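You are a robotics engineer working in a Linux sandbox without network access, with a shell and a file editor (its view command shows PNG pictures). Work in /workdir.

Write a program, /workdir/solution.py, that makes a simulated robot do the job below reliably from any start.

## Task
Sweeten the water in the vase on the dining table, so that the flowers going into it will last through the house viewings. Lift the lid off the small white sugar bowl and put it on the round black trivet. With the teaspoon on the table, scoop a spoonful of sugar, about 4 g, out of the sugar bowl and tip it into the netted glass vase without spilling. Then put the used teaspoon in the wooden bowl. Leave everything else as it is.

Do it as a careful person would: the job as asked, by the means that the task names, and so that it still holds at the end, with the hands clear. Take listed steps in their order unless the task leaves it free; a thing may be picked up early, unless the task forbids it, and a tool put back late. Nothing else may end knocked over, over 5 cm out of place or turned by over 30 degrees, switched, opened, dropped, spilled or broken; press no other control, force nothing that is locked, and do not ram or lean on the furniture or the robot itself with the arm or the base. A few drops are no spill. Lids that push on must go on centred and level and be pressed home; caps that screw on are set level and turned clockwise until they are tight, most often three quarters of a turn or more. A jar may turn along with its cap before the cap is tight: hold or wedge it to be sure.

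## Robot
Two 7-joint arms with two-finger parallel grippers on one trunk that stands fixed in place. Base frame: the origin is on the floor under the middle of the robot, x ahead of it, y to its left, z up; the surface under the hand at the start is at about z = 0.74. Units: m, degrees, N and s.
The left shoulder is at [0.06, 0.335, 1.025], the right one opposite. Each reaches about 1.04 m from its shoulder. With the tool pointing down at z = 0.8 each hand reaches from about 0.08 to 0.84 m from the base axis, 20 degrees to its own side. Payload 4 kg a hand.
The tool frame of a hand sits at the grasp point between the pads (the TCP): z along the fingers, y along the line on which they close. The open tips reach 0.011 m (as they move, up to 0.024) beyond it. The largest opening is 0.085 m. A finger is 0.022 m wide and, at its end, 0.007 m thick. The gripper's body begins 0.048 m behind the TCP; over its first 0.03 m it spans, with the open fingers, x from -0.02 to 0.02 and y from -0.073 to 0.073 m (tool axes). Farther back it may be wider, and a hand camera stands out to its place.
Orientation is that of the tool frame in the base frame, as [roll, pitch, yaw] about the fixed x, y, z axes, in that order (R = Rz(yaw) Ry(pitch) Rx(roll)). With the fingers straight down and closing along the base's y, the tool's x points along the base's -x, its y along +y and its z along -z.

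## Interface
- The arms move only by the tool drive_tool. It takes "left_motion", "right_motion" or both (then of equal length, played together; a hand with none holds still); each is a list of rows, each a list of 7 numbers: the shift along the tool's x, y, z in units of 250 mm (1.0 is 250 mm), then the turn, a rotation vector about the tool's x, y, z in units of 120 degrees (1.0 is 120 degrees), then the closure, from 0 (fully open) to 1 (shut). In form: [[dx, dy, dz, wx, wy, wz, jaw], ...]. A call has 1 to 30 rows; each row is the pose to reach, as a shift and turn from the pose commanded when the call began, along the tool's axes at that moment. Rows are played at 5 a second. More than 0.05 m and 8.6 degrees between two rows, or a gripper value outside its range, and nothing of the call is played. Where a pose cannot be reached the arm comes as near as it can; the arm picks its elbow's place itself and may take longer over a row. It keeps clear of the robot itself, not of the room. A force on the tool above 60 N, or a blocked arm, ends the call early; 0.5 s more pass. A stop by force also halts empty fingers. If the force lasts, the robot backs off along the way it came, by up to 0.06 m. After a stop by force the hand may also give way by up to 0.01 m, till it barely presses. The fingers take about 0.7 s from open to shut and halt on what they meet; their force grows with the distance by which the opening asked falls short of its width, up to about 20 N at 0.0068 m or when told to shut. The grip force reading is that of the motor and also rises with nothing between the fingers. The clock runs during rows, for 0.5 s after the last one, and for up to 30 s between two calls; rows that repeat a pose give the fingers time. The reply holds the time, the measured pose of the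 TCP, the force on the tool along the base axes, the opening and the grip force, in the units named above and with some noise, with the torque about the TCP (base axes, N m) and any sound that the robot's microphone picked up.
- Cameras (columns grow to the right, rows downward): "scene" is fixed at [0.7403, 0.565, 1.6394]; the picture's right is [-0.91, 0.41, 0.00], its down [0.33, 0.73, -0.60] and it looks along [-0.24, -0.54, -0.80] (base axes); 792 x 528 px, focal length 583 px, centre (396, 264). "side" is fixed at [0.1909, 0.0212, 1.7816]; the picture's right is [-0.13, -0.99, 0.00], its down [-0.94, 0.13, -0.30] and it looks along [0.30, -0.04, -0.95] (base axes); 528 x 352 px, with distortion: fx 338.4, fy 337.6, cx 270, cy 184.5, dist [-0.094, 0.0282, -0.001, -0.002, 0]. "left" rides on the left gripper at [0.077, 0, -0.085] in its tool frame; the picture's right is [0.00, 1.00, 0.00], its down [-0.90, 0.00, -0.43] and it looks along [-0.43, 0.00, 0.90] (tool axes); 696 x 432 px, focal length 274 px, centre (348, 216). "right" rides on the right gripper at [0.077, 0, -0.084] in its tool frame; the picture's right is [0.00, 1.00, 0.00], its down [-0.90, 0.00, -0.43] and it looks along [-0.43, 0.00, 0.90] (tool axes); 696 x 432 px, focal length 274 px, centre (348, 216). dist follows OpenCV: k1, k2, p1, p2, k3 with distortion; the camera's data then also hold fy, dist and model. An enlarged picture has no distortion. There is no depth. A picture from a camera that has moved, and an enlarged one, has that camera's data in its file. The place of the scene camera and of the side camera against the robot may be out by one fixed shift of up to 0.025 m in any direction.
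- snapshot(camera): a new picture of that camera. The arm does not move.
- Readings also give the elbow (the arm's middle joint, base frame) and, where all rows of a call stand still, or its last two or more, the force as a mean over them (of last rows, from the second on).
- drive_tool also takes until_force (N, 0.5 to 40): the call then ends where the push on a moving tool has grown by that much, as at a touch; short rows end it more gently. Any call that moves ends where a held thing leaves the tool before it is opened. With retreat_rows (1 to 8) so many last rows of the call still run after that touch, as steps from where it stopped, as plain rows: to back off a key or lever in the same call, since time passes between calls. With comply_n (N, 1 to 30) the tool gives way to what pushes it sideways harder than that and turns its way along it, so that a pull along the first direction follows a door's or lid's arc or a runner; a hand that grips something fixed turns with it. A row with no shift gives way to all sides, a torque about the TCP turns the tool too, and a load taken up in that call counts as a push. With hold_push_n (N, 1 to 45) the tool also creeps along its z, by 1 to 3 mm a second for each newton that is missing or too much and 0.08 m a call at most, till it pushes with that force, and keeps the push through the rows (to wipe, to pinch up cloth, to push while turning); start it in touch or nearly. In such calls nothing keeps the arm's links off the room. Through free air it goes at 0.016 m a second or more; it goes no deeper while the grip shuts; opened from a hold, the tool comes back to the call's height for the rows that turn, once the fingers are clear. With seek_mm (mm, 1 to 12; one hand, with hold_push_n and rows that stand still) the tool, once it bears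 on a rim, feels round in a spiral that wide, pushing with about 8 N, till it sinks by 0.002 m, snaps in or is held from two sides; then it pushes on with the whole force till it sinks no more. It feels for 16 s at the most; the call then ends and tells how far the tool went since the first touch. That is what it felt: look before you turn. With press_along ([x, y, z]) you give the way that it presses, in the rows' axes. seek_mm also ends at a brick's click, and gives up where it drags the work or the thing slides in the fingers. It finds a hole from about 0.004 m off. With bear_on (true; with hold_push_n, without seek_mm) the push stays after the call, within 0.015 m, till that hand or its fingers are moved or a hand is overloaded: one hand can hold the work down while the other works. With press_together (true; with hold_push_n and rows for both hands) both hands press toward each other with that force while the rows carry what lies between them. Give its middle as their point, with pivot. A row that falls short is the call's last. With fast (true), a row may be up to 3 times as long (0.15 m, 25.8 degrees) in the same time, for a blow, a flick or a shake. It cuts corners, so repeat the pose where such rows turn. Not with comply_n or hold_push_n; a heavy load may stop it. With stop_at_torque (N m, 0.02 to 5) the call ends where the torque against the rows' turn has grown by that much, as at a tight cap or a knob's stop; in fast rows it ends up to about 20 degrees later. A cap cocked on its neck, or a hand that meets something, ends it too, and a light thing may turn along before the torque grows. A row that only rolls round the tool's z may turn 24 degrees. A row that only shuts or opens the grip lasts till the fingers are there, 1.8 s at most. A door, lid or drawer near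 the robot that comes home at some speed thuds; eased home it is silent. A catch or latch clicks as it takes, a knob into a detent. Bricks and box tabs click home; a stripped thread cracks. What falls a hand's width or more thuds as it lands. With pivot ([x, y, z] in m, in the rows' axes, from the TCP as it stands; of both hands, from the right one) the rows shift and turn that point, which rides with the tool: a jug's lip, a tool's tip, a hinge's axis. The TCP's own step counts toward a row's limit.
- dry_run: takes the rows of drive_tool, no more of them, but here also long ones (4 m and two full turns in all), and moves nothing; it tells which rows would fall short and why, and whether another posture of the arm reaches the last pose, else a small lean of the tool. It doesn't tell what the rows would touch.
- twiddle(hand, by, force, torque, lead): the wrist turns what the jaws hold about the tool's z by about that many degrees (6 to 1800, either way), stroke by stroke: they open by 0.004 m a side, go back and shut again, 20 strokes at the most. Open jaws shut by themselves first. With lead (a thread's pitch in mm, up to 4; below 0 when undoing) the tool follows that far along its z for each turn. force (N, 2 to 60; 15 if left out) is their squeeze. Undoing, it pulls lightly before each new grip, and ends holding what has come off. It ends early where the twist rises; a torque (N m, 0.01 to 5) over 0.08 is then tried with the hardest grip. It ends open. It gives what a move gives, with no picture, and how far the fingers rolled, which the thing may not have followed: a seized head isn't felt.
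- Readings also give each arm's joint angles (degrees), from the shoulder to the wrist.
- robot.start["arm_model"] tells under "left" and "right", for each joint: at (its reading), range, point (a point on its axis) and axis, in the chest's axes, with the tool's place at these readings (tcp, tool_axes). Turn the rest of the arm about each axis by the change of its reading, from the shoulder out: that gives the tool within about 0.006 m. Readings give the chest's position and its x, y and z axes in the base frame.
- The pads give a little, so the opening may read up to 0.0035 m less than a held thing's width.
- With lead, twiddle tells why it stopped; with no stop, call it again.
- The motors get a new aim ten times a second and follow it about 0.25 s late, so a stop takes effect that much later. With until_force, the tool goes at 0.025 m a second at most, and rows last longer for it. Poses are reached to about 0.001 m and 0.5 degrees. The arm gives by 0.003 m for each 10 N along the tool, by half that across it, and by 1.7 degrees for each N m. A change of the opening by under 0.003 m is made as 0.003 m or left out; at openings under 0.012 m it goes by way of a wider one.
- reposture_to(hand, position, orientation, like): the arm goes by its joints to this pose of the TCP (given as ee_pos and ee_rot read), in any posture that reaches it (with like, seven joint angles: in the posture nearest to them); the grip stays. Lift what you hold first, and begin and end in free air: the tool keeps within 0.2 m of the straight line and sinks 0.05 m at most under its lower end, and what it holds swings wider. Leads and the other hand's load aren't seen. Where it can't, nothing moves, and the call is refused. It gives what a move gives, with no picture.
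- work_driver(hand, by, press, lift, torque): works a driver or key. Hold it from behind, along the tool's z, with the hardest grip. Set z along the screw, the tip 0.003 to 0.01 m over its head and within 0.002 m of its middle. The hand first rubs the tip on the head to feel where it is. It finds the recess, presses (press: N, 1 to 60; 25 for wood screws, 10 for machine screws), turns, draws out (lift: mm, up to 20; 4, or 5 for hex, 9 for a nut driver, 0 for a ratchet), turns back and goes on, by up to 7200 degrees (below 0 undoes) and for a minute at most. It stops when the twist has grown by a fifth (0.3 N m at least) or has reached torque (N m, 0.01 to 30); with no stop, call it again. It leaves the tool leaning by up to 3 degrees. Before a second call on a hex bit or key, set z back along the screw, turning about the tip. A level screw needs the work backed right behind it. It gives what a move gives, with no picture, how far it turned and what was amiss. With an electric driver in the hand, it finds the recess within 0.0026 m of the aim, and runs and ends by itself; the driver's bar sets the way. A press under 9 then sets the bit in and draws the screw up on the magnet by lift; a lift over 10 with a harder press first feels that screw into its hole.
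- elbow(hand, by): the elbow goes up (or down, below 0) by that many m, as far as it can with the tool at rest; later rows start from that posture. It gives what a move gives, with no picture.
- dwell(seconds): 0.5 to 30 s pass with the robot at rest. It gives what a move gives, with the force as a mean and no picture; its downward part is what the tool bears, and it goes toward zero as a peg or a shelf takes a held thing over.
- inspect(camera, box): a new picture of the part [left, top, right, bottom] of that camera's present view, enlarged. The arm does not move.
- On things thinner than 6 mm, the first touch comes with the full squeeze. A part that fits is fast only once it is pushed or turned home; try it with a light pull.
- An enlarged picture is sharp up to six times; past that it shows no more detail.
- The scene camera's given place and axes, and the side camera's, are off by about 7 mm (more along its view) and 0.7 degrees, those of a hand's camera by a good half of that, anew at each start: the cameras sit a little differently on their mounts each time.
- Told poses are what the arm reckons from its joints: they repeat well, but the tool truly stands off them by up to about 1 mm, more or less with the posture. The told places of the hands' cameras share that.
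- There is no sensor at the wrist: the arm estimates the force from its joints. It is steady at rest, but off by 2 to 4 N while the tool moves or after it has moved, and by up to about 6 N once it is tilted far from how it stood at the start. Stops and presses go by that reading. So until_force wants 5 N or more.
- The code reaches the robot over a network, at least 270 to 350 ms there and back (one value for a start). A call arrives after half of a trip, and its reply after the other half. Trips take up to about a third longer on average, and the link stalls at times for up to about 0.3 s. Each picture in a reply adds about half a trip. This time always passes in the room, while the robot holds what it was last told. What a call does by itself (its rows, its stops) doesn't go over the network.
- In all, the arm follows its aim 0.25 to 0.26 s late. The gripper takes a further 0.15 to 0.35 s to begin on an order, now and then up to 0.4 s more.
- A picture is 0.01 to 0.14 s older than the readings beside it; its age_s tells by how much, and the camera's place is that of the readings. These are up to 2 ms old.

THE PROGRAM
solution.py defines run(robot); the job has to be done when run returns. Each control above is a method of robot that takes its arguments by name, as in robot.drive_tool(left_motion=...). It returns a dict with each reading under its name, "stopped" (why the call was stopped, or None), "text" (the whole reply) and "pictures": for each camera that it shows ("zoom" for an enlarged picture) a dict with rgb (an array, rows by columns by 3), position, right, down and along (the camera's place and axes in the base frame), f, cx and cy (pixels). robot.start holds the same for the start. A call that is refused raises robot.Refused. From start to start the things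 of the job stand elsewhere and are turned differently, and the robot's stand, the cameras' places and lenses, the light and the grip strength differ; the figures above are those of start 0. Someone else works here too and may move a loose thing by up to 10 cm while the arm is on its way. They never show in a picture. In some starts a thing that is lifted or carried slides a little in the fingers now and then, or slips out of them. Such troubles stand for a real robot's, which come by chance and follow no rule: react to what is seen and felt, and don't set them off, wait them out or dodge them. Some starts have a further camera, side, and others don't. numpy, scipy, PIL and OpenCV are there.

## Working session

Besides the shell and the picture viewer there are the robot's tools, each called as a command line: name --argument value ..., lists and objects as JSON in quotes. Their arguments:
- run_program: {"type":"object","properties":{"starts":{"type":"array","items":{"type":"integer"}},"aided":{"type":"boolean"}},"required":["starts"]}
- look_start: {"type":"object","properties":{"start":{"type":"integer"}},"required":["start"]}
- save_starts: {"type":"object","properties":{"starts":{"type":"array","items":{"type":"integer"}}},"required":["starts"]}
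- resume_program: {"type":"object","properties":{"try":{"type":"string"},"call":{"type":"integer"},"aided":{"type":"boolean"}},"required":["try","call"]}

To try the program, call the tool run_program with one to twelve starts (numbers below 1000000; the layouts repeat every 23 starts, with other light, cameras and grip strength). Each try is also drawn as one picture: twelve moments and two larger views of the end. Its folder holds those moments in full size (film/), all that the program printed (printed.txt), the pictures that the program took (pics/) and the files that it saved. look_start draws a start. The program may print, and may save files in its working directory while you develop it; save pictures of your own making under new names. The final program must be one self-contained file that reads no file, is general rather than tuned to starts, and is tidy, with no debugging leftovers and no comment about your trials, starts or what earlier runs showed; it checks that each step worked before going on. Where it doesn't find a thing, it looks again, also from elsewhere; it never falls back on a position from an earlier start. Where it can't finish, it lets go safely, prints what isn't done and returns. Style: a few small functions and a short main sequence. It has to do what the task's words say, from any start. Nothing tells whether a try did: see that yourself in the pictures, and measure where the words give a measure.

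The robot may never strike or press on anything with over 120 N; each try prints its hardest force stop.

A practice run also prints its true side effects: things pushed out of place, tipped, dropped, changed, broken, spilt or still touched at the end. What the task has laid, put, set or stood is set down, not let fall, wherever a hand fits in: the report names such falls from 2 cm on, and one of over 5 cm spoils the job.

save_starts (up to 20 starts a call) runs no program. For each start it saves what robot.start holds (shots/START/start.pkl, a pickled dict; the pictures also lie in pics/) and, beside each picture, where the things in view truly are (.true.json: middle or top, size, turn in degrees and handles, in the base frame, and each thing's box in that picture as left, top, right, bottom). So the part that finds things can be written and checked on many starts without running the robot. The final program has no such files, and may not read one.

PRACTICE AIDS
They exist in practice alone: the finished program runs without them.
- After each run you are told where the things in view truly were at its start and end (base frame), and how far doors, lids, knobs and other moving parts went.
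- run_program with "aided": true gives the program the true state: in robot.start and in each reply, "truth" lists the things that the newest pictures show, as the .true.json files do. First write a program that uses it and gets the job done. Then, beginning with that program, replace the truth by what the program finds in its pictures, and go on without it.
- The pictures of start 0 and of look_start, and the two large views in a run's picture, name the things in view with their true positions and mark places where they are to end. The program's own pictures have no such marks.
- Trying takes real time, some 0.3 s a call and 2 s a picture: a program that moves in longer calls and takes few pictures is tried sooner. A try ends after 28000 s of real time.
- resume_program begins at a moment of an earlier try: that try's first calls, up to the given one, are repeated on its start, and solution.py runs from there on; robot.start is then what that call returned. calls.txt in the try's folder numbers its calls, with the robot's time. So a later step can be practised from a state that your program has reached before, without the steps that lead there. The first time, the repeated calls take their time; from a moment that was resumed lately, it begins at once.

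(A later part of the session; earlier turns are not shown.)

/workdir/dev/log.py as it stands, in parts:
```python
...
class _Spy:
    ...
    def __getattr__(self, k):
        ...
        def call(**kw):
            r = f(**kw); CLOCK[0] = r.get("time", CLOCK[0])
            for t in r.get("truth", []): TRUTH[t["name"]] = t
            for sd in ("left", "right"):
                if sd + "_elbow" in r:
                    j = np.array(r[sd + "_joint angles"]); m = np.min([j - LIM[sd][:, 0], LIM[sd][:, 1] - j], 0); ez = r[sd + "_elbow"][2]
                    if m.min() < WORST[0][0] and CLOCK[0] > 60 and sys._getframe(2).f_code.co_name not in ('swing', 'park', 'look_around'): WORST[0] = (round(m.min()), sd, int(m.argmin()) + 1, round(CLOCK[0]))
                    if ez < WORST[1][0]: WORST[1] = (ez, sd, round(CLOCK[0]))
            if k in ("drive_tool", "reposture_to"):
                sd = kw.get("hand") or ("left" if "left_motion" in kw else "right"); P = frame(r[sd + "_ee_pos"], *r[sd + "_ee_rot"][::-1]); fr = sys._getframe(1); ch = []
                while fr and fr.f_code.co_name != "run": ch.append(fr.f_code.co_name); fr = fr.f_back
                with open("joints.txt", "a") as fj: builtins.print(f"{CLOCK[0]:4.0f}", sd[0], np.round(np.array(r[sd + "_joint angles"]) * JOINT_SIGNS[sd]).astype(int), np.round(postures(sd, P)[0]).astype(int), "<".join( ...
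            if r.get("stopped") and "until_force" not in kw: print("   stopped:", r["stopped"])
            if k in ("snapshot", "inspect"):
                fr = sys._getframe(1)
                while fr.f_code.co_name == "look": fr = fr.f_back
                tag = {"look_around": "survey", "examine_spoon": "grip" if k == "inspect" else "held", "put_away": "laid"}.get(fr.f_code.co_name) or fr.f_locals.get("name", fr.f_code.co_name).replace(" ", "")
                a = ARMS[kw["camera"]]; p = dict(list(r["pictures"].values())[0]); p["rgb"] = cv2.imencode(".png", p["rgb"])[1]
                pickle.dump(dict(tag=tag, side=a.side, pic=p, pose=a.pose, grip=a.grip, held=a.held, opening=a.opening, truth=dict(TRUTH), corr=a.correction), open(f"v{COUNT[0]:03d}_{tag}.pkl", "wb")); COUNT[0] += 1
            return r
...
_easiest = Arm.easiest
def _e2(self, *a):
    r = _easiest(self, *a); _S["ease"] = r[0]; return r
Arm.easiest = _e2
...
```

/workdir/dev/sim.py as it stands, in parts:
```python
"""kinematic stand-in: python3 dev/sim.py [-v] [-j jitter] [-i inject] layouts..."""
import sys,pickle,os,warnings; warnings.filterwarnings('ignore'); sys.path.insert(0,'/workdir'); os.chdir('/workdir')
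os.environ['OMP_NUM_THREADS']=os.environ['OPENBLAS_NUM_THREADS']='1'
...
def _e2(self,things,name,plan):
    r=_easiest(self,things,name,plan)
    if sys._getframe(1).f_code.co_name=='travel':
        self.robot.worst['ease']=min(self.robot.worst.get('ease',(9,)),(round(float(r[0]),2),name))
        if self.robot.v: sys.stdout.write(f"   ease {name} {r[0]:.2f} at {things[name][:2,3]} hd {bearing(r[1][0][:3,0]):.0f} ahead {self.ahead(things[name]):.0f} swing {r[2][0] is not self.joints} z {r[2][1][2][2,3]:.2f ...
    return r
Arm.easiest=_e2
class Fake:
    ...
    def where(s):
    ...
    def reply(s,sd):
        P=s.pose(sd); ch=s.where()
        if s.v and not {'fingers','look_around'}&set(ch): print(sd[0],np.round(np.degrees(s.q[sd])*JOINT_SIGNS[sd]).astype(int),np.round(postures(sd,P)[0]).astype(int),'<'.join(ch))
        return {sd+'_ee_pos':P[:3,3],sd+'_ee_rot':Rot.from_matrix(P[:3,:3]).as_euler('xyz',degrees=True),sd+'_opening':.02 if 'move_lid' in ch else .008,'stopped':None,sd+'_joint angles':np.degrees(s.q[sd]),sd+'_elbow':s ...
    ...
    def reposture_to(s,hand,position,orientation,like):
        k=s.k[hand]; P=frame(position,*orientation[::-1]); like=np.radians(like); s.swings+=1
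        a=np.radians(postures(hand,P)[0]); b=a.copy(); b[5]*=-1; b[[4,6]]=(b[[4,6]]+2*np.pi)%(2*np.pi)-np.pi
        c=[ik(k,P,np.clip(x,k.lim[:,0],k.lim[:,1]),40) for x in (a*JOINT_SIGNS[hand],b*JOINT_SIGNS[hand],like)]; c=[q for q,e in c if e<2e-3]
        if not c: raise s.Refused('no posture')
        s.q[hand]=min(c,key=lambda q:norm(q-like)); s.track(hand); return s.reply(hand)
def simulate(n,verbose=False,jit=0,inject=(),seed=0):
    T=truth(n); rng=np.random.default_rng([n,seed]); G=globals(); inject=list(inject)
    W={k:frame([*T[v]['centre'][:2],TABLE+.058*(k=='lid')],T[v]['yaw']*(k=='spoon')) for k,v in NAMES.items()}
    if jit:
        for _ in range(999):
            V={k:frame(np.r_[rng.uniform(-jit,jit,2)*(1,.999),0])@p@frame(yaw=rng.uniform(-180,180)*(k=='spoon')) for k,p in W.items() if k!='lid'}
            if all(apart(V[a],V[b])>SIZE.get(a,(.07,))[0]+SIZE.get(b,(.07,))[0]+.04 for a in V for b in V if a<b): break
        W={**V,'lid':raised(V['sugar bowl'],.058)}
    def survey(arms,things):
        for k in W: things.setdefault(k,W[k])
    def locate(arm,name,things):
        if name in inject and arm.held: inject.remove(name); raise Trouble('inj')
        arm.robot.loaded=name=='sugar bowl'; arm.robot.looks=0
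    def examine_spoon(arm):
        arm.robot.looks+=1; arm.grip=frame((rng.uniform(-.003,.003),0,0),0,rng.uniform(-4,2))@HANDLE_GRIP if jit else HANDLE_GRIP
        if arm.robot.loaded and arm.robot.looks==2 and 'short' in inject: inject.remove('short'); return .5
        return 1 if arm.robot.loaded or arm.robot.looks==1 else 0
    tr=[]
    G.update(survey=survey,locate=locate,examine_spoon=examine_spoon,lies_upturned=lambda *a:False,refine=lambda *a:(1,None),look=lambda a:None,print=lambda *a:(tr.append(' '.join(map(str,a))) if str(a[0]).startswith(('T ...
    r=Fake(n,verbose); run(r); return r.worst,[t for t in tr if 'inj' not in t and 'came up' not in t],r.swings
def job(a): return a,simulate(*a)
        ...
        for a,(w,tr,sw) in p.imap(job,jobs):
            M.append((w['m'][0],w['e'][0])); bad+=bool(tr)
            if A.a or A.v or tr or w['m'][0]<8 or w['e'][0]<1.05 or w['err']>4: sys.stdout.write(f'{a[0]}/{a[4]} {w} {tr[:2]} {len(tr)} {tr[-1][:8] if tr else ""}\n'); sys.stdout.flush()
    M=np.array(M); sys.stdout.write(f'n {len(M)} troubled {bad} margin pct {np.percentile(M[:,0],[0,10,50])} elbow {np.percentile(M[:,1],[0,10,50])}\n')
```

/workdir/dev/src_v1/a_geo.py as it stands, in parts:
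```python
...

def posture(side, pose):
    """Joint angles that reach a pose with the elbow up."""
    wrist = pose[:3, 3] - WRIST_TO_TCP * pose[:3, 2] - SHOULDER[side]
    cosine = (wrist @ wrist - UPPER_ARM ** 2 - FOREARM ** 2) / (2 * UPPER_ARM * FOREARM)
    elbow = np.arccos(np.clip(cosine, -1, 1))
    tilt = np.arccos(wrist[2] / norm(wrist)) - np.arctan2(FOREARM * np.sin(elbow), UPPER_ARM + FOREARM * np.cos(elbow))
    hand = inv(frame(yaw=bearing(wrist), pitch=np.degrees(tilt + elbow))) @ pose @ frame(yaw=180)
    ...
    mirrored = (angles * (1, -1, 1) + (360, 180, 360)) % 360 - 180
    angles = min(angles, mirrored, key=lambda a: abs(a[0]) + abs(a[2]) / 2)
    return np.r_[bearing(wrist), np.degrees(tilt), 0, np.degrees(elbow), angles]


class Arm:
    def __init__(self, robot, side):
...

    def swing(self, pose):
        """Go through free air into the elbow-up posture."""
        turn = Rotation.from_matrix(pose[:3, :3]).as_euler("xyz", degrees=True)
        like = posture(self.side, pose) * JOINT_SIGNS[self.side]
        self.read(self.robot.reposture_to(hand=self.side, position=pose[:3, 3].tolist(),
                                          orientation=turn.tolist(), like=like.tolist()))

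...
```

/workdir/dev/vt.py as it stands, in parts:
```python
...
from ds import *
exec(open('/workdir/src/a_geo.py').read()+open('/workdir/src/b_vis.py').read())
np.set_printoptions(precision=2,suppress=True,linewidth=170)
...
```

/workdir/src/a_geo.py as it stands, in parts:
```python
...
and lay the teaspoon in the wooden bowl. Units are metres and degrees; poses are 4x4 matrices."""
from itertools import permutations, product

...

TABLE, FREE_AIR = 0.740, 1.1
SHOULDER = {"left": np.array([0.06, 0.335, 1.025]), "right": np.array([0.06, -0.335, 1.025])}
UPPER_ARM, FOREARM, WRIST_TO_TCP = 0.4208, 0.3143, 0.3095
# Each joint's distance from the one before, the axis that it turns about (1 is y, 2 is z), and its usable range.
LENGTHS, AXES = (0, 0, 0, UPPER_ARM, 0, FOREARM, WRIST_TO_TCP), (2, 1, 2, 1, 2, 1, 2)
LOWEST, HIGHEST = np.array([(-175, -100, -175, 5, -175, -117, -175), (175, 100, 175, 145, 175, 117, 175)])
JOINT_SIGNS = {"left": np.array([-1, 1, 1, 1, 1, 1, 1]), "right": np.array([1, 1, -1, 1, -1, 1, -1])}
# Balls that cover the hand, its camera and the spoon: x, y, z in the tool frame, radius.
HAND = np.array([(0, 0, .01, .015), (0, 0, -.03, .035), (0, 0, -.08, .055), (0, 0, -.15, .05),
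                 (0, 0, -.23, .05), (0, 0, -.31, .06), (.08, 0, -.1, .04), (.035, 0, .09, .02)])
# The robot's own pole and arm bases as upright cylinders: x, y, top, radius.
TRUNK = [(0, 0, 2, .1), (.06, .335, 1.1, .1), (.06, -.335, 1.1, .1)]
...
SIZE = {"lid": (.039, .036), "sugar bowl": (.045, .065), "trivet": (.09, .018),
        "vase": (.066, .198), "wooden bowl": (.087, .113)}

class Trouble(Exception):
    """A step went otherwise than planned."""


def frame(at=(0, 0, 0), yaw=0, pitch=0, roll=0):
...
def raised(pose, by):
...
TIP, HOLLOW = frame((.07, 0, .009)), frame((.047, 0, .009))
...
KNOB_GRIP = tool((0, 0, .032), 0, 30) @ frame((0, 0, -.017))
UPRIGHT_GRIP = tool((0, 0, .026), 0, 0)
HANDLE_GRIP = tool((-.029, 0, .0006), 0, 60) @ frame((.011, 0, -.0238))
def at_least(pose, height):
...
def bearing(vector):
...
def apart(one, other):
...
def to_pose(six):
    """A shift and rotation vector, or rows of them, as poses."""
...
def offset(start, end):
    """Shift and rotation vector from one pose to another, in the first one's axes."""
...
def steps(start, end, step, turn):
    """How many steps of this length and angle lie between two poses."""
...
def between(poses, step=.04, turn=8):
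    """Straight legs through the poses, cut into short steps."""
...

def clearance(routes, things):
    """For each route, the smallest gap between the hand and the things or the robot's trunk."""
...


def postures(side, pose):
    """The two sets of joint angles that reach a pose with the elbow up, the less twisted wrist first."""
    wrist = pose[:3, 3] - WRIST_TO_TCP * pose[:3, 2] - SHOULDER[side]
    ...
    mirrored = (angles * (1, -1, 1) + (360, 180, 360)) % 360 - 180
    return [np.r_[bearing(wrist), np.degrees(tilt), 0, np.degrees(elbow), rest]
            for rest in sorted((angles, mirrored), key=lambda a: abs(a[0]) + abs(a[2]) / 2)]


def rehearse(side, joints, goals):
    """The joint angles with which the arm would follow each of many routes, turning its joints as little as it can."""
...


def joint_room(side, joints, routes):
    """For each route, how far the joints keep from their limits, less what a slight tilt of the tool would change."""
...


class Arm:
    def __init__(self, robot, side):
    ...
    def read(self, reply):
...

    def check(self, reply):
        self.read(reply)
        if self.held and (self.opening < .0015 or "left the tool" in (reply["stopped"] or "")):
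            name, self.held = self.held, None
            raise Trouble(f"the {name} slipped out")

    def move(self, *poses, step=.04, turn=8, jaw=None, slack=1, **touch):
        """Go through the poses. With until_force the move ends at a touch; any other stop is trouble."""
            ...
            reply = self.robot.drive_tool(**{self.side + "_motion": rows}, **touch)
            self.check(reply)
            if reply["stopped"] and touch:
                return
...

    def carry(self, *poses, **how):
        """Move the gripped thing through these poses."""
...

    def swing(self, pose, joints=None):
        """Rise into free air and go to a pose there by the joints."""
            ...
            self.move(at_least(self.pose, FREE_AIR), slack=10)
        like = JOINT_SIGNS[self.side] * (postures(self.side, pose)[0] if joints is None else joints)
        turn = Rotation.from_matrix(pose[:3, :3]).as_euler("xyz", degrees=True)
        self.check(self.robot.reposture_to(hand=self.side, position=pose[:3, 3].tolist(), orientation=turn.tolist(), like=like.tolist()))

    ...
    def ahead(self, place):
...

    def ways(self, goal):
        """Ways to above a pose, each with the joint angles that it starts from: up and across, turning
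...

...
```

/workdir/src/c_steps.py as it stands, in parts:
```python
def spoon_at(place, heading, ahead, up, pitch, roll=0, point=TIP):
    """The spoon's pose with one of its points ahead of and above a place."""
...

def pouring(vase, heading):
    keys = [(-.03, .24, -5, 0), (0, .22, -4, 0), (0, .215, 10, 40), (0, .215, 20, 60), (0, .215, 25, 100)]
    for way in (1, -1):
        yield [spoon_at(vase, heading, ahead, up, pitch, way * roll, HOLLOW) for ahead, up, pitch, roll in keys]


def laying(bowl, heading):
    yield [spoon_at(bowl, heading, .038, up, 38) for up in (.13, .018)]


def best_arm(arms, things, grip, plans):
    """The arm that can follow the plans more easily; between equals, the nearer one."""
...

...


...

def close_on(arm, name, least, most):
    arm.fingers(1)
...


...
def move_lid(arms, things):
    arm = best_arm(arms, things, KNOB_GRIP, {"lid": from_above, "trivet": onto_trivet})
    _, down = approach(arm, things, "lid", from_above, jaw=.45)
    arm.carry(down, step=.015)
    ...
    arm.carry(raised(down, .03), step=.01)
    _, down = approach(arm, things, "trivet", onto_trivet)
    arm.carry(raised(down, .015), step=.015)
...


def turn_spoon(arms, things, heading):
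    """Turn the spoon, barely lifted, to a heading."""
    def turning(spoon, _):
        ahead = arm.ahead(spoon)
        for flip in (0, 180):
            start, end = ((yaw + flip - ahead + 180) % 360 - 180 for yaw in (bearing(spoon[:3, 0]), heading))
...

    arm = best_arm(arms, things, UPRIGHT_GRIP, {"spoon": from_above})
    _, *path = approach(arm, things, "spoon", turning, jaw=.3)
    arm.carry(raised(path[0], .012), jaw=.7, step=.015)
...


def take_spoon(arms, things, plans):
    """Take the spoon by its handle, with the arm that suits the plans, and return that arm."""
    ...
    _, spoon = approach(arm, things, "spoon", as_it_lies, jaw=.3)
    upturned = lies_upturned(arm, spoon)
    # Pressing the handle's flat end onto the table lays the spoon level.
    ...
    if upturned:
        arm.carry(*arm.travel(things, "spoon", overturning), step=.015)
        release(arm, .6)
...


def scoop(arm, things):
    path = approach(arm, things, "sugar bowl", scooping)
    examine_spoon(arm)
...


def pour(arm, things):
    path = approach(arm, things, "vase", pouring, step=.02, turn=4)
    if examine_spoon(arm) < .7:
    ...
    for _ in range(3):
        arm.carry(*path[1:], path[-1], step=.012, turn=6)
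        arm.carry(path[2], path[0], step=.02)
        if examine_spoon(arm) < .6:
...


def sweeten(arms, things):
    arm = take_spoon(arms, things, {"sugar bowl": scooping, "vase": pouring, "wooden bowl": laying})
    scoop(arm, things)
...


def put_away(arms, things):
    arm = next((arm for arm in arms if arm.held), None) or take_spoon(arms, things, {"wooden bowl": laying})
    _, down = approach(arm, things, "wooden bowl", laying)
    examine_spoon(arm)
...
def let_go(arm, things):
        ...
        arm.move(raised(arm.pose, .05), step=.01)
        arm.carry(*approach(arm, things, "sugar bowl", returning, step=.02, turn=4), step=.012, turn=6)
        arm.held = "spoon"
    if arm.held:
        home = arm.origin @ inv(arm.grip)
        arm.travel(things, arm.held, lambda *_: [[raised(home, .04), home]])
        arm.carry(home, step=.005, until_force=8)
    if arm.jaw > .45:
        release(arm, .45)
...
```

View /workdir/m.png

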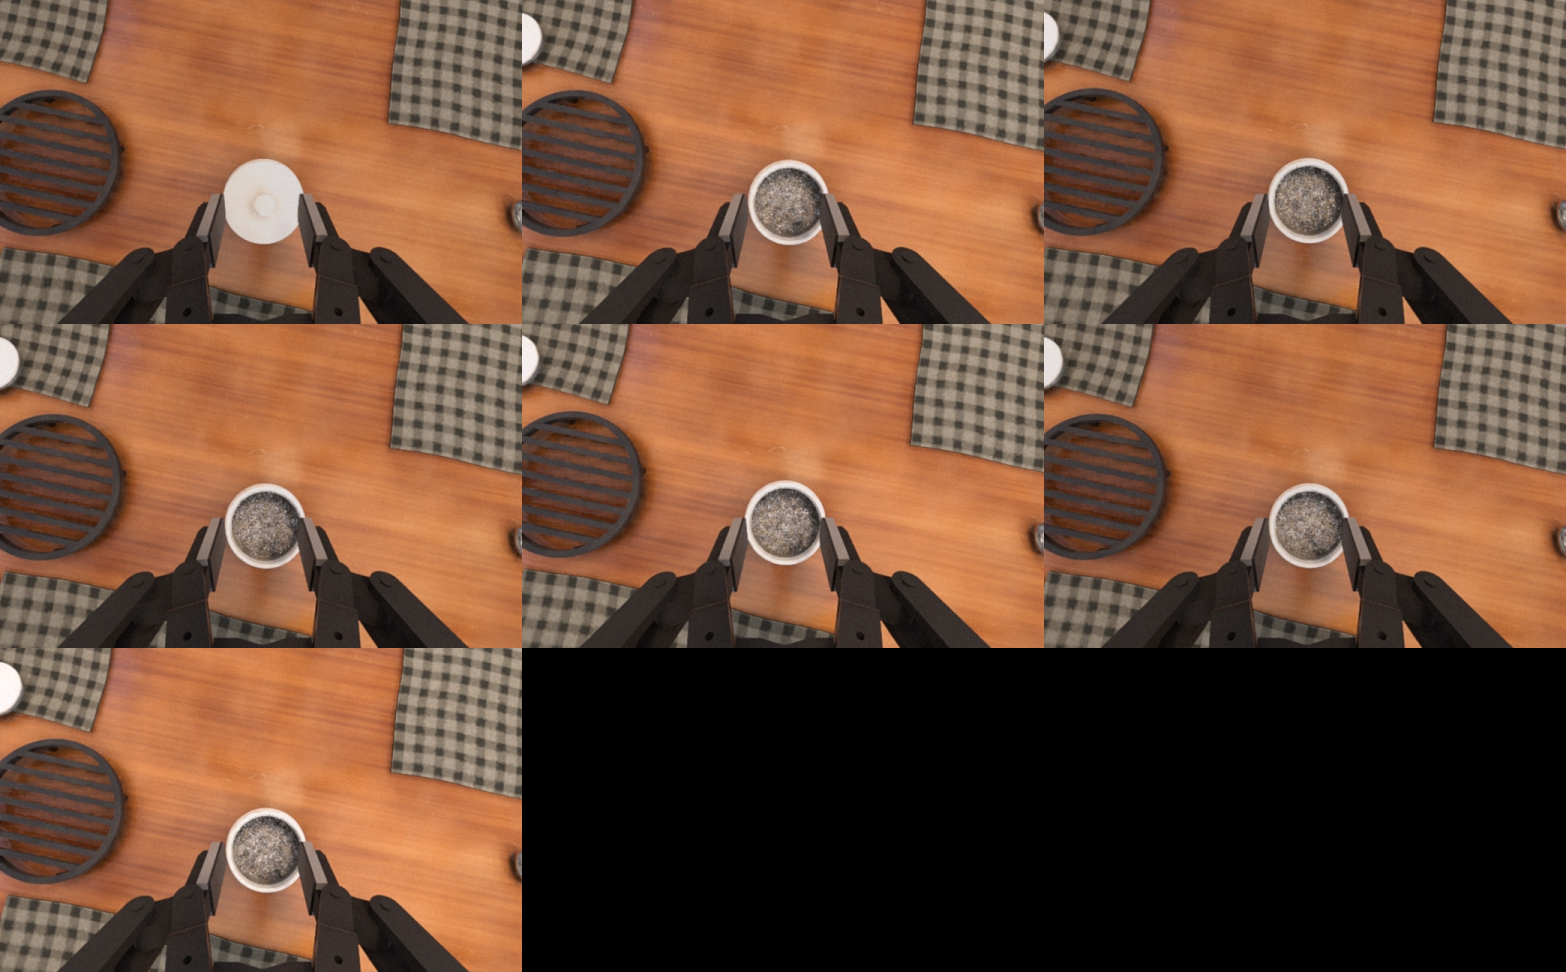

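```bash
cd /workdir && cp -r src dev/src_v2 && python3 - <<'E'
def rep(a,b):
    global s
    assert a in s,a
    s=s.replace(a,b)
def block(a,b,new):
    global s
    i=s.index(a); j=s.index(b,i) if b else len(s)
    s=s[:i]+new+s[j:]
p='/workdir/src/a_geo.py'; s=open(p).read()
block("# Balls that cover","# The robot's own","""# Balls that cover the hand and its camera: x, y, z in the tool frame, radius.
HAND = [(0, 0, .01, .015), (0, 0, -.03, .035), (0, 0, -.08, .055), (0, 0, -.15, .05),
        (0, 0, -.23, .05), (0, 0, -.31, .06), (.08, 0, -.1, .04)]
""")
block("def clearance","def postures",'''def posts(things):
    return [(*place[:2, 3], place[2, 3] + SIZE[name][1], SIZE[name][0]) for name, place in things.items() if name in SIZE]


def gaps(poses, grip, cylinders):
    """The gaps beside and above upright cylinders, of the hand and its load: (cylinder, ball, step, route)."""
    balls = np.array([*HAND, (*(inv(grip) @ HOLLOW)[:3, 3], .025)])
    x, y, z, _ = np.moveaxis(poses @ np.c_[balls[:, :3], np.ones(len(balls))].T, (2, 3), (0, 1))
    pairs = [(np.hypot(x - cx, y - cy) - radius, z - top) for cx, cy, top, radius in cylinders]
    return np.swapaxes(pairs, 0, 1) - balls[:, 3, None, None]


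''')
rep('def postures(side, pose):\n    """The two sets of joint angles that reach a pose with the elbow up, the less twisted wrist first."""','def posture(side, pose):\n    """Joint angles that reach a pose with the elbow up and the wrist least twisted."""')
block("    return [np.r_[bearing(wrist)","def rehearse","""    angles = min(angles, mirrored, key=lambda a: abs(a[0]) + abs(a[2]) / 2)
    return np.r_[bearing(wrist), np.degrees(tilt), 0, np.degrees(elbow), angles]


""")
block("def joint_room","class Arm",'''def joint_room(side, joints, goals):
    """How far each joint keeps from its limits, less what a slight tilt of the tool would change: (step, route, joint)."""
    joints = np.tile(joints, (goals.shape[1], 1))
    one, other = (np.array([*rehearse(side, joints, goals @ frame(pitch=tilt, roll=tilt))]) for tilt in (1.5, -1.5))
    middle = (one + other) / 2
    return np.minimum(middle - LOWEST, HIGHEST - middle) - abs(one - other)


''')
block("    def check(self","    def move(","")
rep("""            self.check(reply)
""","""            self.read(reply)
            if self.held and (self.opening < .0015 or "left the tool" in (reply["stopped"] or "")):
                name, self.held = self.held, None
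                raise Trouble(f"the {name} slipped out")
""")
rep("def swing(self, pose, joints=None):","def swing(self, pose):")
rep("(postures(self.side, pose)[0] if joints is None else joints)","posture(self.side, pose)")
rep("self.check(self.robot.reposture_to","self.read(self.robot.reposture_to")
block("    def ways(self",None,'''    def route(self, goal, twist):
        """Straight legs to a pose, with the hand turned aside half way."""
        middle = self.pose @ to_pose(offset(self.pose, goal) / 2)
        middle[:3, :3] = frame(yaw=twist)[:3, :3] @ middle[:3, :3]
        return [self.pose, self.pose, middle, goal]

    def easiest(self, things, name, plan):
        """Of the paths that plan(place, heading) offers at a thing and the routes there, the pair that keeps
        farthest from joint limits and obstacles. Return its ease (1 is ample, 0 leaves no margin), path and route."""
        place = things[name]
        others = {other: at for other, at in things.items() if apart(at, place) > .03}
        options = [(path, twist) for aside in sorted(range(-100, 101, 10), key=abs)
                   for path in plan(place, self.ahead(place) + aside) for twist in TWISTS]
        routes = np.array([[*self.route(path[0] @ self.grip, twist), *path @ self.grip] for path, twist in options]).swapaxes(0, 1)
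        # The way across is raised till it clears whatever it passes over.
        across = between(routes[1:4])
        beside, above = gaps(across, self.grip, posts({other: at for other, at in things.items() if other != self.held}))
        height = np.where(beside < .04, across[..., 2, 3] - above + .03, 0).max((0, 1, 2), initial=TABLE + .12)
        routes[1:4, :, 2, 3] = np.maximum(routes[1:4, :, 2, 3], height)
        goals = between(routes, .03, 5)
        room = joint_room(self.side, self.joints, goals)
        margins = [room.min((0, 2)) / 30, room[-1, :, ::2].min(1) / ENDROOM,
                   gaps(goals, self.grip, TRUNK).max(0).min((0, 1, 2)) / .04,
                   gaps(between(routes[3:]), self.grip, TRUNK + posts(others)).max(0).min((0, 1, 2)) / .04]
        ease = 1 - norm(np.maximum(1 - np.array(margins), 0), axis=0)
        best = np.argmax(ease > ease.max() - .05)
        return ease[best], options[best][0], routes[1:5, best]

    def travel(self, things, name, plan, **how):
        """Go to the start of the easiest path at a thing, and return that path."""
        ease, path, route = self.easiest(things, name, plan)
        if ease < -1:
            raise Trouble(f"the {name} is out of reach")
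        self.move(*route, **how)
        return path
''')
rep("TABLE, FREE_AIR = 0.740, 1.1\n","TABLE, FREE_AIR = 0.740, 1.1\nimport os\nTWISTS, ENDROOM = eval(os.environ.get('TW', '(0, 45, -45, 90, -90, 180)')), float(os.environ.get('ER', 70))\n")
open(p,'w').write(s)
p='/workdir/src/c_steps.py'; s=open(p).read()
rep("""        home = arm.origin @ inv(arm.grip)
        arm.travel(things, arm.held, lambda *_: [[raised(home, .04), home]])
        arm.carry(home, step=.005, until_force=8)
""","""        arm.grip = inv(things[arm.held]) @ arm.origin
        arm.carry(arm.travel(things, arm.held, from_above)[1], step=.005, until_force=8)
""")
open(p,'w').write(s)
p='/workdir/dev/sim.py'; s=open(p).read()
s=s.replace("postures(sd,P)[0]","posture(sd,P)").replace("postures(hand,P)[0]","posture(hand,P)")
rep("swing {r[2][0] is not self.joints} z {r[2][1][2][2,3]:.2f} mid {bearing(r[2][1][2][:3,0]):.0f}","z {r[2][:,2,3]} hds {[round(bearing(p[:3,0])) for p in r[2][:3]]}")
rep("lies_upturned=lambda *a:False","lies_upturned=lambda *a:'up' in inject and not inject.remove('up')")
rep("and 'came up' not in t]","and 'came up' not in t and 'upside' not in t]")
rep("M.append((w['m'][0],w['e'][0]))","M.append((w['m'][0],w['e'][0],w['ease'][0],sw))")
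rep("elbow {np.percentile(M[:,1],[0,10,50])}","elbow {np.percentile(M[:,1],[0,10,50])} ease {np.percentile(M[:,2],[0,10,50])} parks {M[:,3].mean():.2f}")
open(p,'w').write(s)
p='/workdir/dev/log.py'; s=open(p).read()
rep("postures(sd, P)[0]","posture(sd, P)")
open(p,'w').write(s)
E
time python3 dev/sim.py -v 14 | grep -v -E "swing|release"; time python3 dev/sim.py -a | cut -c1-200
```

```text
14/0 {'ease': (0.41, 'sugar bowl'), 'm': (25, 4, 'turn_spoon<take_spoon<sweeten'), 'e': (1.09, 'scoop<sweeten'), 'err': 0} [] 0 
   ease lid 1.00 at [ 0.63 -0.05] hd -34 ahead -34 z [1.25 1.07 0.93 0.89] hds [0, -17, -34]
l [-20  42 -23  86  34  27 -27] [-34  40   0  86   0  23   0] travel<approach<move_lid
l [-23  46 -18  89  37  20 -30] [-34  44   0  88   0  17   0] move_lid
l [-21  44 -21  87  35  24 -28] [-34  42   0  87   0  21   0] move_lid
   ease trivet 0.99 at [0.62 0.22] hd -2 ahead -12 z [0.9  0.9  0.9  0.85] hds [-34, -18, -2]
l [-18  33   4 112  37   7 -49] [-16  34   0 112  51   9 -63] travel<approach<move_lid
l [-22  37  10 113  37   1 -51] [-16  37   0 113  84   7 -96] move_lid
l [-25  40  14 114  37  -3 -52] [-16  40   0 113 -70  -7  58] move_lid
   ease spoon 0.70 at [ 0.43 -0.37] hd -35 ahead -6 z [1.25 1.03 0.86 0.82] hds [0, -18, -35]
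r [-15  30  11 117  -9  34  38] [ -6  29   0 118   0  33  29] travel<approach<turn_spoon<take_spoon<sweeten
r [-13  35   9 119 -11  27  39] [ -6  34   0 119   0  26  29] turn_spoon<take_spoon<sweeten
r [-13  37   8 119 -12  24  39] [ -6  36   0 120   0  24  29] turn_spoon<take_spoon<sweeten
r [  1  37 -11 120  16  25  90] [ -6  37   0 120   0  24 106] turn_spoon<take_spoon<sweeten
   ease spoon 0.57 at [ 0.43 -0.37] hd -112 ahead -62 z [1.25 1.03 0.95 0.81] hds [0, -93, -112]
l [-33  73 -17  57 -59  50 116] [-40  72   0  57 -75  58 119] travel<approach<take_spoon<sweeten
l [-31  72 -17  60 -59  51 118] [-38  71   0  59 105 -60 -58] take_spoon<sweeten
l [-31  76 -17  58 -59  51 120] [-38  75   0  58 104 -59 -56] take_spoon<sweeten
l [-31  77 -17  58 -59  50 121] [-38  76   0  57 104 -59 -55] take_spoon<sweeten
l [-31  76 -17  58 -59  51 120] [-38  75   0  58 104 -59 -56] take_spoon<sweeten
l [-33  76 -17  56 -60  50 118] [-40  75   0  55 104 -58 -59] take_spoon<sweeten
l [-33  78 -17  55 -60  50 119] [-40  77   0  54 104 -58 -58] take_spoon<sweeten
l [-33  74 -17  57 -59  50 117] [-40  73   0  56 105 -58 -60] take_spoon<sweeten
   ease sugar bowl 0.41 at [ 0.63 -0.05] hd -104 ahead -34 z [0.91 0.91 0.91 0.91] hds [-112, -108, -104]
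l [-16  55   2  53 -39  75 101] [-15  56   0  52 -37  74 100] travel<approach<scoop<sweeten
l [-23  54  10  50 -29  77  94] [-20  55   0  49 -21  75  89] scoop<sweeten
l [  1  72 -11  53 -49  76 122] [ -4  71   0  54 -59  80 125] scoop<sweeten
l [  4  72 -14  52 -51  81 121] [ -2  71   0  52 -63  86 125] scoop<sweeten
l [  4  72 -14  52 -51  81 121] [ -2  71   0  52 -63  86 125] scoop<sweeten
   ease vase 0.56 at [ 0.95 -0.04] hd -43 ahead -23 z [1.   1.   1.   0.99] hds [-104, -74, -43]
l [ -3  54 -14  67 -82  23 108] [-10  53   0  67  88 -30 -72] travel<approach<pour<sweeten
l [-36  56  20  72 -23 -18 114] [-27  55   0  71 -38 -23 142] pour<sweeten
l [  3  57 -28  67 -68  16 102] [-10  53   0  67  88 -30 -72] pour<sweeten
   ease wooden bowl 0.86 at [ 0.29 -0.01] hd -127 ahead -57 z [1.01 1.01 1.01 0.95] hds [-43, -93, -127]
l [-15  20 -23 107 -17  55 100] [-34  19   0 107 -26  58 108] travel<approach<put_away
l [-17  33 -23 116 -17  35 105] [-34  31   0 116 -35  40 121] put_away
l [-16  20 -23 108 -17  55 100] [-34  19   0 108 -26  57 108] put_away
n 1 troubled 0 margin pct [25. 25. 25.] elbow [1.09 1.09 1.09] ease [0.41 0.41 0.41] parks 5.00
0/0 {'err': 0, 'ease': (0.13, 'sugar bowl'), 'm': (20, 4, 'release<turn_spoon<take_spoon'), 'e': (1.12, 'take_spoon<sweeten')} [] 0 
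1/0 {'err': 0, 'ease': (0.41, 'sugar bowl'), 'm': (23, 4, 'travel<approach<take_spoon'), 'e': (1.08, 'fingers<close_on<take_spoon')} [] 0 
2/0 {'err': 0, 'ease': (0.05, 'vase'), 'm': (30, 4, 'fingers<release<put_away'), 'e': (1.09, 'scoop<sweeten')} [] 0 
3/0 {'ease': (0.28, 'spoon'), 'm': (21, 7, 'pour<sweeten'), 'e': (1.14, 'scoop<sweeten'), 'err': 0} [] 0 
4/0 {'ease': (0.41, 'spoon'), 'm': (23, 4, 'fingers<release<put_away'), 'e': (1.17, 'scoop<sweeten'), 'err': 0} [] 0 
5/0 {'ease': (-0.58, 'sugar bowl'), 'm': (0, 1, 'scoop<sweeten'), 'e': (0.89, 'scoop<sweeten'), 'err': 0} [] 0 
6/0 {'err': 0, 'ease': (-0.55, 'sugar bowl'), 'm': (0, 3, 'scoop<sweeten'), 'e': (1.15, 'pour<sweeten')} [] 0 
7/0 {'err': 0, 'ease': (0.5, 'spoon'), 'm': (22, 4, 'scoop<sweeten'), 'e': (1.07, 'take_spoon<sweeten')} [] 0 
8/0 {'ease': (0.48, 'spoon'), 'm': (26, 4, 'fingers<release<put_away'), 'e': (1.16, 'take_spoon<sweeten'), 'err': 0} [] 0 
9/0 {'err': 0, 'ease': (-0.06, 'sugar bowl'), 'm': (19, 4, 'travel<approach<take_spoon'), 'e': (0.96, 'scoop<sweeten')} [] 0 
10/0 {'ease': (0.45, 'spoon'), 'm': (30, 7, 'pour<sweeten'), 'e': (1.15, 'take_spoon<sweeten'), 'err': 0} [] 0 
11/0 {'ease': (0.35, 'spoon'), 'm': (24, 6, 'travel<approach<scoop'), 'e': (1.14, 'take_spoon<sweeten'), 'err': 0} [] 0 
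12/0 {'ease': (0.27, 'vase'), 'm': (12, 4, 'travel<approach<pour'), 'e': (1.05, 'scoop<sweeten'), 'err': 0} [] 0 
13/0 {'ease': (-1.09, 'wooden bowl'), 'm': (0, 3, 'pour<sweeten'), 'e': (0.99, 'scoop<sweeten'), 'err': 13} ['Trouble: the wooden bowl is out of reach'] 1 Trouble:
14/0 {'ease': (0.41, 'sugar bowl'), 'm': (25, 4, 'turn_spoon<take_spoon<sweeten'), 'e': (1.09, 'scoop<sweeten'), 'err': 0} [] 0 
15/0 {'ease': (0.5, 'spoon'), 'm': (31, 4, 'move_lid'), 'e': (1.15, 'take_spoon<sweeten'), 'err': 0} [] 0 
16/0 {'ease': (0.36, 'vase'), 'm': (18, 6, 'travel<approach<pour'), 'e': (1.07, 'scoop<sweeten'), 'err': 0} [] 0 
17/0 {'err': 0, 'ease': (0.03, 'vase'), 'm': (14, 7, 'travel<approach<pour'), 'e': (1.15, 'take_spoon<sweeten')} [] 0 
18/0 {'err': 0, 'ease': (0.4, 'spoon'), 'm': (25, 4, 'travel<approach<put_away'), 'e': (1.14, 'scoop<sweeten')} [] 0 
19/0 {'err': 0, 'ease': (0.39, 'spoon'), 'm': (27, 7, 'pour<sweeten'), 'e': (1.15, 'scoop<sweeten')} [] 0 
20/0 {'err': 12, 'ease': (-0.4, 'vase'), 'm': (0, 1, 'travel<approach<pour'), 'e': (0.99, 'scoop<sweeten')} [] 0 
21/0 {'err': 0, 'ease': (0.38, 'spoon'), 'm': (22, 6, 'travel<approach<scoop'), 'e': (1.08, 'take_spoon<sweeten')} [] 0 
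22/0 {'err': 0, 'ease': (0.37, 'spoon'), 'm': (26, 4, 'release<turn_spoon<take_spoon'), 'e': (1.1, 'scoop<sweeten')} [] 0 
n 23 troubled 1 margin pct [ 0.  0. 22.] elbow [0.89 0.99 1.1 ] ease [-1.09 -0.52  0.36] parks 5.04
real	0m5.099s
user	0m4.711s
sys	0m0.215s

real	0m48.978s
user	1m31.094s
sys	0m2.263s
```

```bash
cd /workdir && python3 - <<'E'
def rep(a,b):
    global s
    assert a in s,a
    s=s.replace(a,b)
def block(a,b,new):
    global s
    i=s.index(a); j=s.index(b,i) if b else len(s)
    s=s[:i]+new+s[j:]
p='/workdir/src/a_geo.py'; s=open(p).read()
rep("from itertools import permutations, product","from collections import namedtuple\nfrom itertools import permutations")
rep("""HAND = [(0, 0, .01, .015), (0, 0, -.03, .035), (0, 0, -.08, .055), (0, 0, -.15, .05),
        (0, 0, -.23, .05), (0, 0, -.31, .06), (.08, 0, -.1, .04)]""","""HAND = [(0, 0, .01, .015), (0, 0, -.03, .035), (0, 0, -.08, .055), (0, 0, -.15, .045),
        (0, 0, -.23, .05), (0, 0, -.31, .055), (.08, 0, -.1, .04)]""")
rep("\n\nclass Trouble","\n# A way to do a step: the hand's route, from these joint angles to those at the end, and the gripped thing's path.\nOption = namedtuple(\"Option\", \"ease path route joints end\")\n\n\nclass Trouble")
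rep('def posture(side, pose):\n    """Joint angles that reach a pose with the elbow up and the wrist least twisted."""','def postures(side, pose):\n    """The two sets of joint angles that reach a pose with the elbow up, the less twisted wrist first."""')
block("    angles = min(angles, mirrored","def rehearse","""    return [np.r_[bearing(wrist), np.degrees(tilt), 0, np.degrees(elbow), rest]
            for rest in sorted((angles, mirrored), key=lambda a: abs(a[0]) + abs(a[2]) / 2)]


""")
block("def joint_room","class Arm",'''def joint_room(side, joints, goals):
    """For each route, how far the joints keep from their limits, less what a slight tilt of the tool
    would change, and their angles at the end."""
    one, other = (np.array([*rehearse(side, joints, goals @ frame(pitch=tilt, roll=tilt))]) for tilt in (1.5, -1.5))
    middle = (one + other) / 2
    return (np.minimum(middle - LOWEST, HIGHEST - middle) - abs(one - other)).min((0, 2)), middle[-1]


def ways(side, start, joints, goal, may_swing):
    """Routes to a pose with the joint angles that they start from: straight legs with the hand
    turned aside half way, or down from the end of a swing."""
    halfway = start @ to_pose(offset(start, goal) / 2)
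    for twist in TWISTS:
        middle = frame(yaw=twist) @ halfway
        middle[:, 3] = halfway[:, 3]
        yield joints, [start, start, middle, goal]
    if may_swing:
        above = at_least(goal, FREE_AIR)
        for angles in postures(side, above):
            yield angles, [above] * 4


''')
rep("def swing(self, pose):","def swing(self, pose, joints=None):")
rep("JOINT_SIGNS[self.side] * posture(self.side, pose)","JOINT_SIGNS[self.side] * (postures(self.side, pose)[0] if joints is None else joints)")
block("    def route(self",None,'''    def options(self, things, name, plan, after):
        """The paths that plan(place, heading) offers at a thing, by each way there from here or after
        another option. An ease of 1 keeps amply clear of joint limits and obstacles; 0 leaves no margin."""
        place = things[name]
        start = (after.path[-1] @ self.grip, after.end) if after else (self.pose, self.joints)
        paths, joints, routes = zip(*[(path, joints, [*route, *path @ self.grip])
                                      for aside in sorted(range(-100, 101, 10), key=abs) for path in plan(place, self.ahead(place) + aside)
                                      for joints, route in ways(self.side, *start, path[0] @ self.grip, not (after or self.held))])
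        routes = np.swapaxes(routes, 0, 1)
        # The way across is raised till it clears whatever it passes over.
        across = between(routes[1:4])
        beside, above = gaps(across, self.grip, posts({other: at for other, at in things.items() if other != self.held}))
        height = np.where(beside < .04, across[..., 2, 3] - above + .03, 0).max((0, 1, 2), initial=TABLE + .12)
        routes[1:4, :, 2, 3] = np.maximum(routes[1:4, :, 2, 3], height)
        room, ends = joint_room(self.side, np.array(joints), between(routes, .03, 5))
        others = posts({other: at for other, at in things.items() if apart(at, place) > .03})
        clear = [gaps(between(part), self.grip, cylinders).max(0).min((0, 1, 2)) for part, cylinders in ((routes, TRUNK), (routes[3:], others))]
        ease = 1 - norm(np.maximum(1 - np.array([room / 30, np.min(clear, 0) / .03]), 0), axis=0)
        return [*map(Option, ease, paths, routes[:5].swapaxes(0, 1), joints, ends)]

    def easiest(self, things, stage, *later, after=None):
        """The option for a stage, a thing's name and a plan, that is easiest together with the later stages."""
        options, tried = sorted(self.options(things, *stage, after), key=lambda option: -option.ease.round(1)), []
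        for option in options:
            if len(tried) == 4 or any(other.ease > min(option.ease - .1, GOOD) for other in tried):
                break
            if all(abs(option.end - other.end).max() > 30 for other in tried):
                onward = self.easiest(things, *later, after=option).ease if later else 1
                tried.append(option._replace(ease=min(option.ease, onward)))
        return max(tried, key=lambda option: option.ease)

    def travel(self, things, *stages, **how):
        """Go to the start of the easiest path for the first stage, and return that path."""
        option = self.easiest(things, *stages)
        if option.ease < -1:
            raise Trouble("out of reach: " + ", ".join(name for name, _ in stages))
        if option.joints is not self.joints:
            self.swing(option.route[0], option.joints)
        self.move(*option.route[1:], **how)
        return option.path
''')
rep("TWISTS, ENDROOM = eval(os.environ.get('TW', '(0, 45, -45, 90, -90, 180)')), float(os.environ.get('ER', 70))","TWISTS, GOOD = eval(os.environ.get('TW', '(0, 60, -60, 180)')), float(os.environ.get('GOOD', .7))")
open(p,'w').write(s)

p='/workdir/src/c_steps.py'; s=open(p).read()
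block("def pouring","def laying",'''def pouring(vase, heading):
    """Over the mouth, a roll to either side, and back."""
    keys = [(-.03, .24, -5, 0), (0, .22, -4, 0), (0, .215, 10, 40), (0, .215, 20, 60), (0, .215, 25, 100), (0, .215, 10, 40)]
    for way in (1, -1):
        yield [spoon_at(vase, heading, ahead, up, pitch, way * roll, HOLLOW) for ahead, up, pitch, roll in keys + keys[:1]]


''')
block("def best_arm","def close_on",'''SCOOP, POUR, LAY = ("sugar bowl", scooping), ("vase", pouring), ("wooden bowl", laying)


def best_arm(arms, things, grip, *stages):
    """The arm that gets through the stages more easily, between equals the nearer one, and its first option."""
    found = []
    for arm in sorted(arms, key=lambda arm: sum(norm(things[name][:3, 3] - SHOULDER[arm.side]) for name, _ in stages)):
        arm.grip = grip
        found.append((arm, arm.easiest(things, *stages)))
        if found[-1][1].ease > GOOD:
            break
    return max(found, key=lambda one: one[1].ease)


def approach(arm, things, *stages, **how):
    """Hover at the start of the first stage's path until its thing is seen to lie where the path
    expects it. Return the path, trued up."""
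    name = stages[0][0]
    for _ in range(4):
        place = things[name]
        path = arm.travel(things, *stages, **how)
        locate(arm, name, things)
        if steps(place, things[name], .012, 10) < 1:
            return things[name] @ inv(place) @ path
    raise Trouble(f"the {name} keeps moving")


''')
rep('''    arm = best_arm(arms, things, KNOB_GRIP, {"lid": from_above, "trivet": onto_trivet})
    _, down = approach(arm, things, "lid", from_above, jaw=.45)''','''    stages = ("lid", from_above), ("trivet", onto_trivet)
    arm, _ = best_arm(arms, things, KNOB_GRIP, *stages)
    _, down = approach(arm, things, *stages, jaw=.45)''')
rep('approach(arm, things, "trivet", onto_trivet)','approach(arm, things, stages[1])')
rep('''    arm = best_arm(arms, things, UPRIGHT_GRIP, {"spoon": from_above})
    _, *path = approach(arm, things, "spoon", turning, jaw=.3)''','''    arm, _ = best_arm(arms, things, UPRIGHT_GRIP, ("spoon", turning))
    _, *path = approach(arm, things, ("spoon", turning), jaw=.3)''')
rep('''    def turning(spoon, _):
        ahead = arm.ahead(spoon)
''','''    def turning(spoon, ahead):
''')
block("def take_spoon","    upturned = lies",'''def take_spoon(arms, things, *later):
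    """Take the spoon by its handle, with the arm that suits the later stages, and return that arm."""
    arm, option = best_arm(arms, things, HANDLE_GRIP, ("spoon", as_it_lies), *later)
    if option.ease < .5:
        other, turned = best_arm(arms, things, HANDLE_GRIP, ("spoon", from_above), *later)
        if turned.ease > option.ease + .1:
            turn_spoon(arms, things, bearing(turned.path[0][:3, 0]))
            arm, other.grip = other, HANDLE_GRIP
    _, spoon = approach(arm, things, ("spoon", as_it_lies), *later, jaw=.3)
''')
rep('arm.travel(things, "spoon", overturning)','arm.travel(things, ("spoon", overturning))')
rep('approach(arm, things, "sugar bowl", scooping)','approach(arm, things, SCOOP, POUR, LAY)')
rep('approach(arm, things, "vase", pouring, step','approach(arm, things, POUR, LAY, step')
rep('''        arm.carry(*path[1:], path[-1], step=.012, turn=6)
        arm.carry(path[2], path[0], step=.02)''','''        arm.carry(*path[1:-2], path[-3], step=.012, turn=6)
        arm.carry(*path[-2:], step=.02)''')
rep('{"sugar bowl": scooping, "vase": pouring, "wooden bowl": laying})','SCOOP, POUR, LAY)')
rep('take_spoon(arms, things, {"wooden bowl": laying})','take_spoon(arms, things, LAY)')
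rep('approach(arm, things, "wooden bowl", laying)','approach(arm, things, LAY)')
rep('approach(arm, things, "sugar bowl", returning, step','approach(arm, things, ("sugar bowl", returning), step')
rep('arm.travel(things, arm.held, from_above)','arm.travel(things, (arm.held, from_above))')
open(p,'w').write(s)

p='/workdir/dev/sim.py'; s=open(p).read()
s=s.replace("posture(sd,P)","postures(sd,P)[0]").replace("posture(hand,P)","postures(hand,P)[0]")
block("def _e2","Arm.easiest=_e2",'''def _e2(self,things,*st,**k):
    t0=time.process_time(); r=_easiest(self,things,*st,**k); name=st[0][0]
    if not k: self.robot.worst['cpu']=round(self.robot.worst.get('cpu',0)+time.process_time()-t0,1)
    if sys._getframe(1).f_code.co_name=='travel':
        self.robot.worst['ease']=min(self.robot.worst.get('ease',(9,)),(round(float(r.ease),2),name))
        if self.robot.v: sys.stdout.write(f"   ease {name} {r.ease:.2f} at {things[name][:2,3]} hd {bearing(r.path[0][:3,0]):.0f} ahead {self.ahead(things[name]):.0f} swing {r.joints is not self.joints} z {r.route[:,2,3]} hds {[round(bearing(p[:3,0])) for p in r.route[1:4]]} cpu {time.process_time()-t0:.1f}\\n")
    return r
''')
s=s.replace("import sys,pickle,os,warnings","import sys,pickle,os,time,warnings")
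open(p,'w').write(s)
p='/workdir/dev/log.py'; s=open(p).read()
rep("posture(sd, P)","postures(sd, P)[0]")
rep("def _e2(self, *a):\n    r = _easiest(self, *a);","def _e2(self, *a, **k):\n    r = _easiest(self, *a, **k);")
open(p,'w').write(s)
E
time python3 dev/sim.py -a | cut -c1-200
```

```text
0/0 {'err': 0, 'cpu': 11.7, 'ease': (0.69, 'spoon'), 'm': (25, 5, 'scoop<sweeten'), 'e': (1.16, 'take_spoon<sweeten')} [] 0 
1/0 {'err': 0, 'cpu': 5.4, 'ease': (0.81, 'spoon'), 'm': (26, 7, 'take_spoon<sweeten'), 'e': (1.16, 'fingers<close_on<take_spoon')} [] 0 
2/0 {'err': 0, 'cpu': 4.5, 'ease': (0.85, 'spoon'), 'm': (25, 5, 'scoop<sweeten'), 'e': (1.14, 'fingers<close_on<take_spoon')} [] 0 
3/0 {'cpu': 5.2, 'ease': (0.75, 'spoon'), 'm': (22, 7, 'take_spoon<sweeten'), 'e': (1.18, 'scoop<sweeten'), 'err': 0} [] 0 
4/0 {'cpu': 7.4, 'ease': (0.84, 'spoon'), 'm': (30, 4, 'fingers<release<put_away'), 'e': (1.16, 'scoop<sweeten'), 'err': 0} [] 0 
5/0 {'cpu': 9.1, 'ease': (0.3, 'spoon'), 'm': (12, 7, 'fingers<close_on<take_spoon'), 'e': (1.15, 'scoop<sweeten'), 'err': 0} [] 0 
6/0 {'err': 0, 'cpu': 9.5, 'ease': (0.58, 'spoon'), 'm': (21, 4, 'scoop<sweeten'), 'e': (1.12, 'travel<approach<pour')} [] 0 
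7/0 {'err': 0, 'cpu': 8.2, 'ease': (0.62, 'spoon'), 'm': (22, 4, 'scoop<sweeten'), 'e': (1.16, 'take_spoon<sweeten')} [] 0 
8/0 {'cpu': 6.2, 'ease': (0.71, 'spoon'), 'm': (24, 4, 'travel<approach<scoop'), 'e': (1.14, 'scoop<sweeten'), 'err': 0} [] 0 
9/0 {'err': 0, 'cpu': 8.6, 'ease': (0.73, 'spoon'), 'm': (26, 4, 'scoop<sweeten'), 'e': (1.18, 'fingers<close_on<take_spoon')} [] 0 
10/0 {'cpu': 5.3, 'ease': (0.51, 'spoon'), 'm': (19, 4, 'take_spoon<sweeten'), 'e': (1.15, 'pour<sweeten'), 'err': 0} [] 0 
11/0 {'cpu': 13.2, 'ease': (0.73, 'sugar bowl'), 'm': (24, 7, 'fingers<close_on<take_spoon'), 'e': (1.17, 'scoop<sweeten'), 'err': 0} [] 0 
12/0 {'cpu': 7.7, 'ease': (0.76, 'spoon'), 'm': (26, 7, 'take_spoon<sweeten'), 'e': (1.16, 'take_spoon<sweeten'), 'err': 0} [] 0 
13/0 {'cpu': 13.0, 'ease': (0.11, 'spoon'), 'm': (7, 4, 'travel<approach<scoop'), 'e': (1.04, 'scoop<sweeten'), 'err': 0} [] 0 
14/0 {'cpu': 3.9, 'ease': (0.62, 'spoon'), 'm': (22, 4, 'scoop<sweeten'), 'e': (1.17, 'pour<sweeten'), 'err': 0} [] 0 
15/0 {'cpu': 8.0, 'ease': (0.86, 'spoon'), 'm': (31, 7, 'take_spoon<sweeten'), 'e': (1.16, 'scoop<sweeten'), 'err': 0} [] 0 
16/0 {'cpu': 4.7, 'ease': (0.68, 'spoon'), 'm': (31, 4, 'fingers<release<move_lid'), 'e': (1.13, 'scoop<sweeten'), 'err': 0} [] 0 
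17/0 {'err': 0, 'cpu': 7.0, 'ease': (0.71, 'sugar bowl'), 'm': (30, 4, 'fingers<release<put_away'), 'e': (1.15, 'scoop<sweeten')} [] 0 
18/0 {'err': 0, 'cpu': 6.2, 'ease': (0.79, 'sugar bowl'), 'm': (28, 6, 'travel<approach<scoop'), 'e': (1.15, 'take_spoon<sweeten')} [] 0 
19/0 {'err': 0, 'cpu': 6.4, 'ease': (0.76, 'spoon'), 'm': (23, 7, 'take_spoon<sweeten'), 'e': (1.18, 'take_spoon<sweeten')} [] 0 
20/0 {'err': 0, 'cpu': 12.7, 'ease': (0.63, 'spoon'), 'm': (20, 7, 'take_spoon<sweeten'), 'e': (1.18, 'scoop<sweeten')} [] 0 
21/0 {'err': 0, 'cpu': 7.2, 'ease': (0.78, 'spoon'), 'm': (27, 7, 'scoop<sweeten'), 'e': (1.18, 'scoop<sweeten')} [] 0 
22/0 {'err': 0, 'cpu': 9.6, 'ease': (0.73, 'spoon'), 'm': (26, 4, 'fingers<release<turn_spoon'), 'e': (1.17, 'take_spoon<sweeten')} [] 0 
n 23 troubled 0 margin pct [ 7.  19.2 25. ] elbow [1.04 1.13 1.16] ease [0.11 0.52 0.73] parks 5.48
real	1m42.433s
user	3m5.920s
sys	0m1.954s
```

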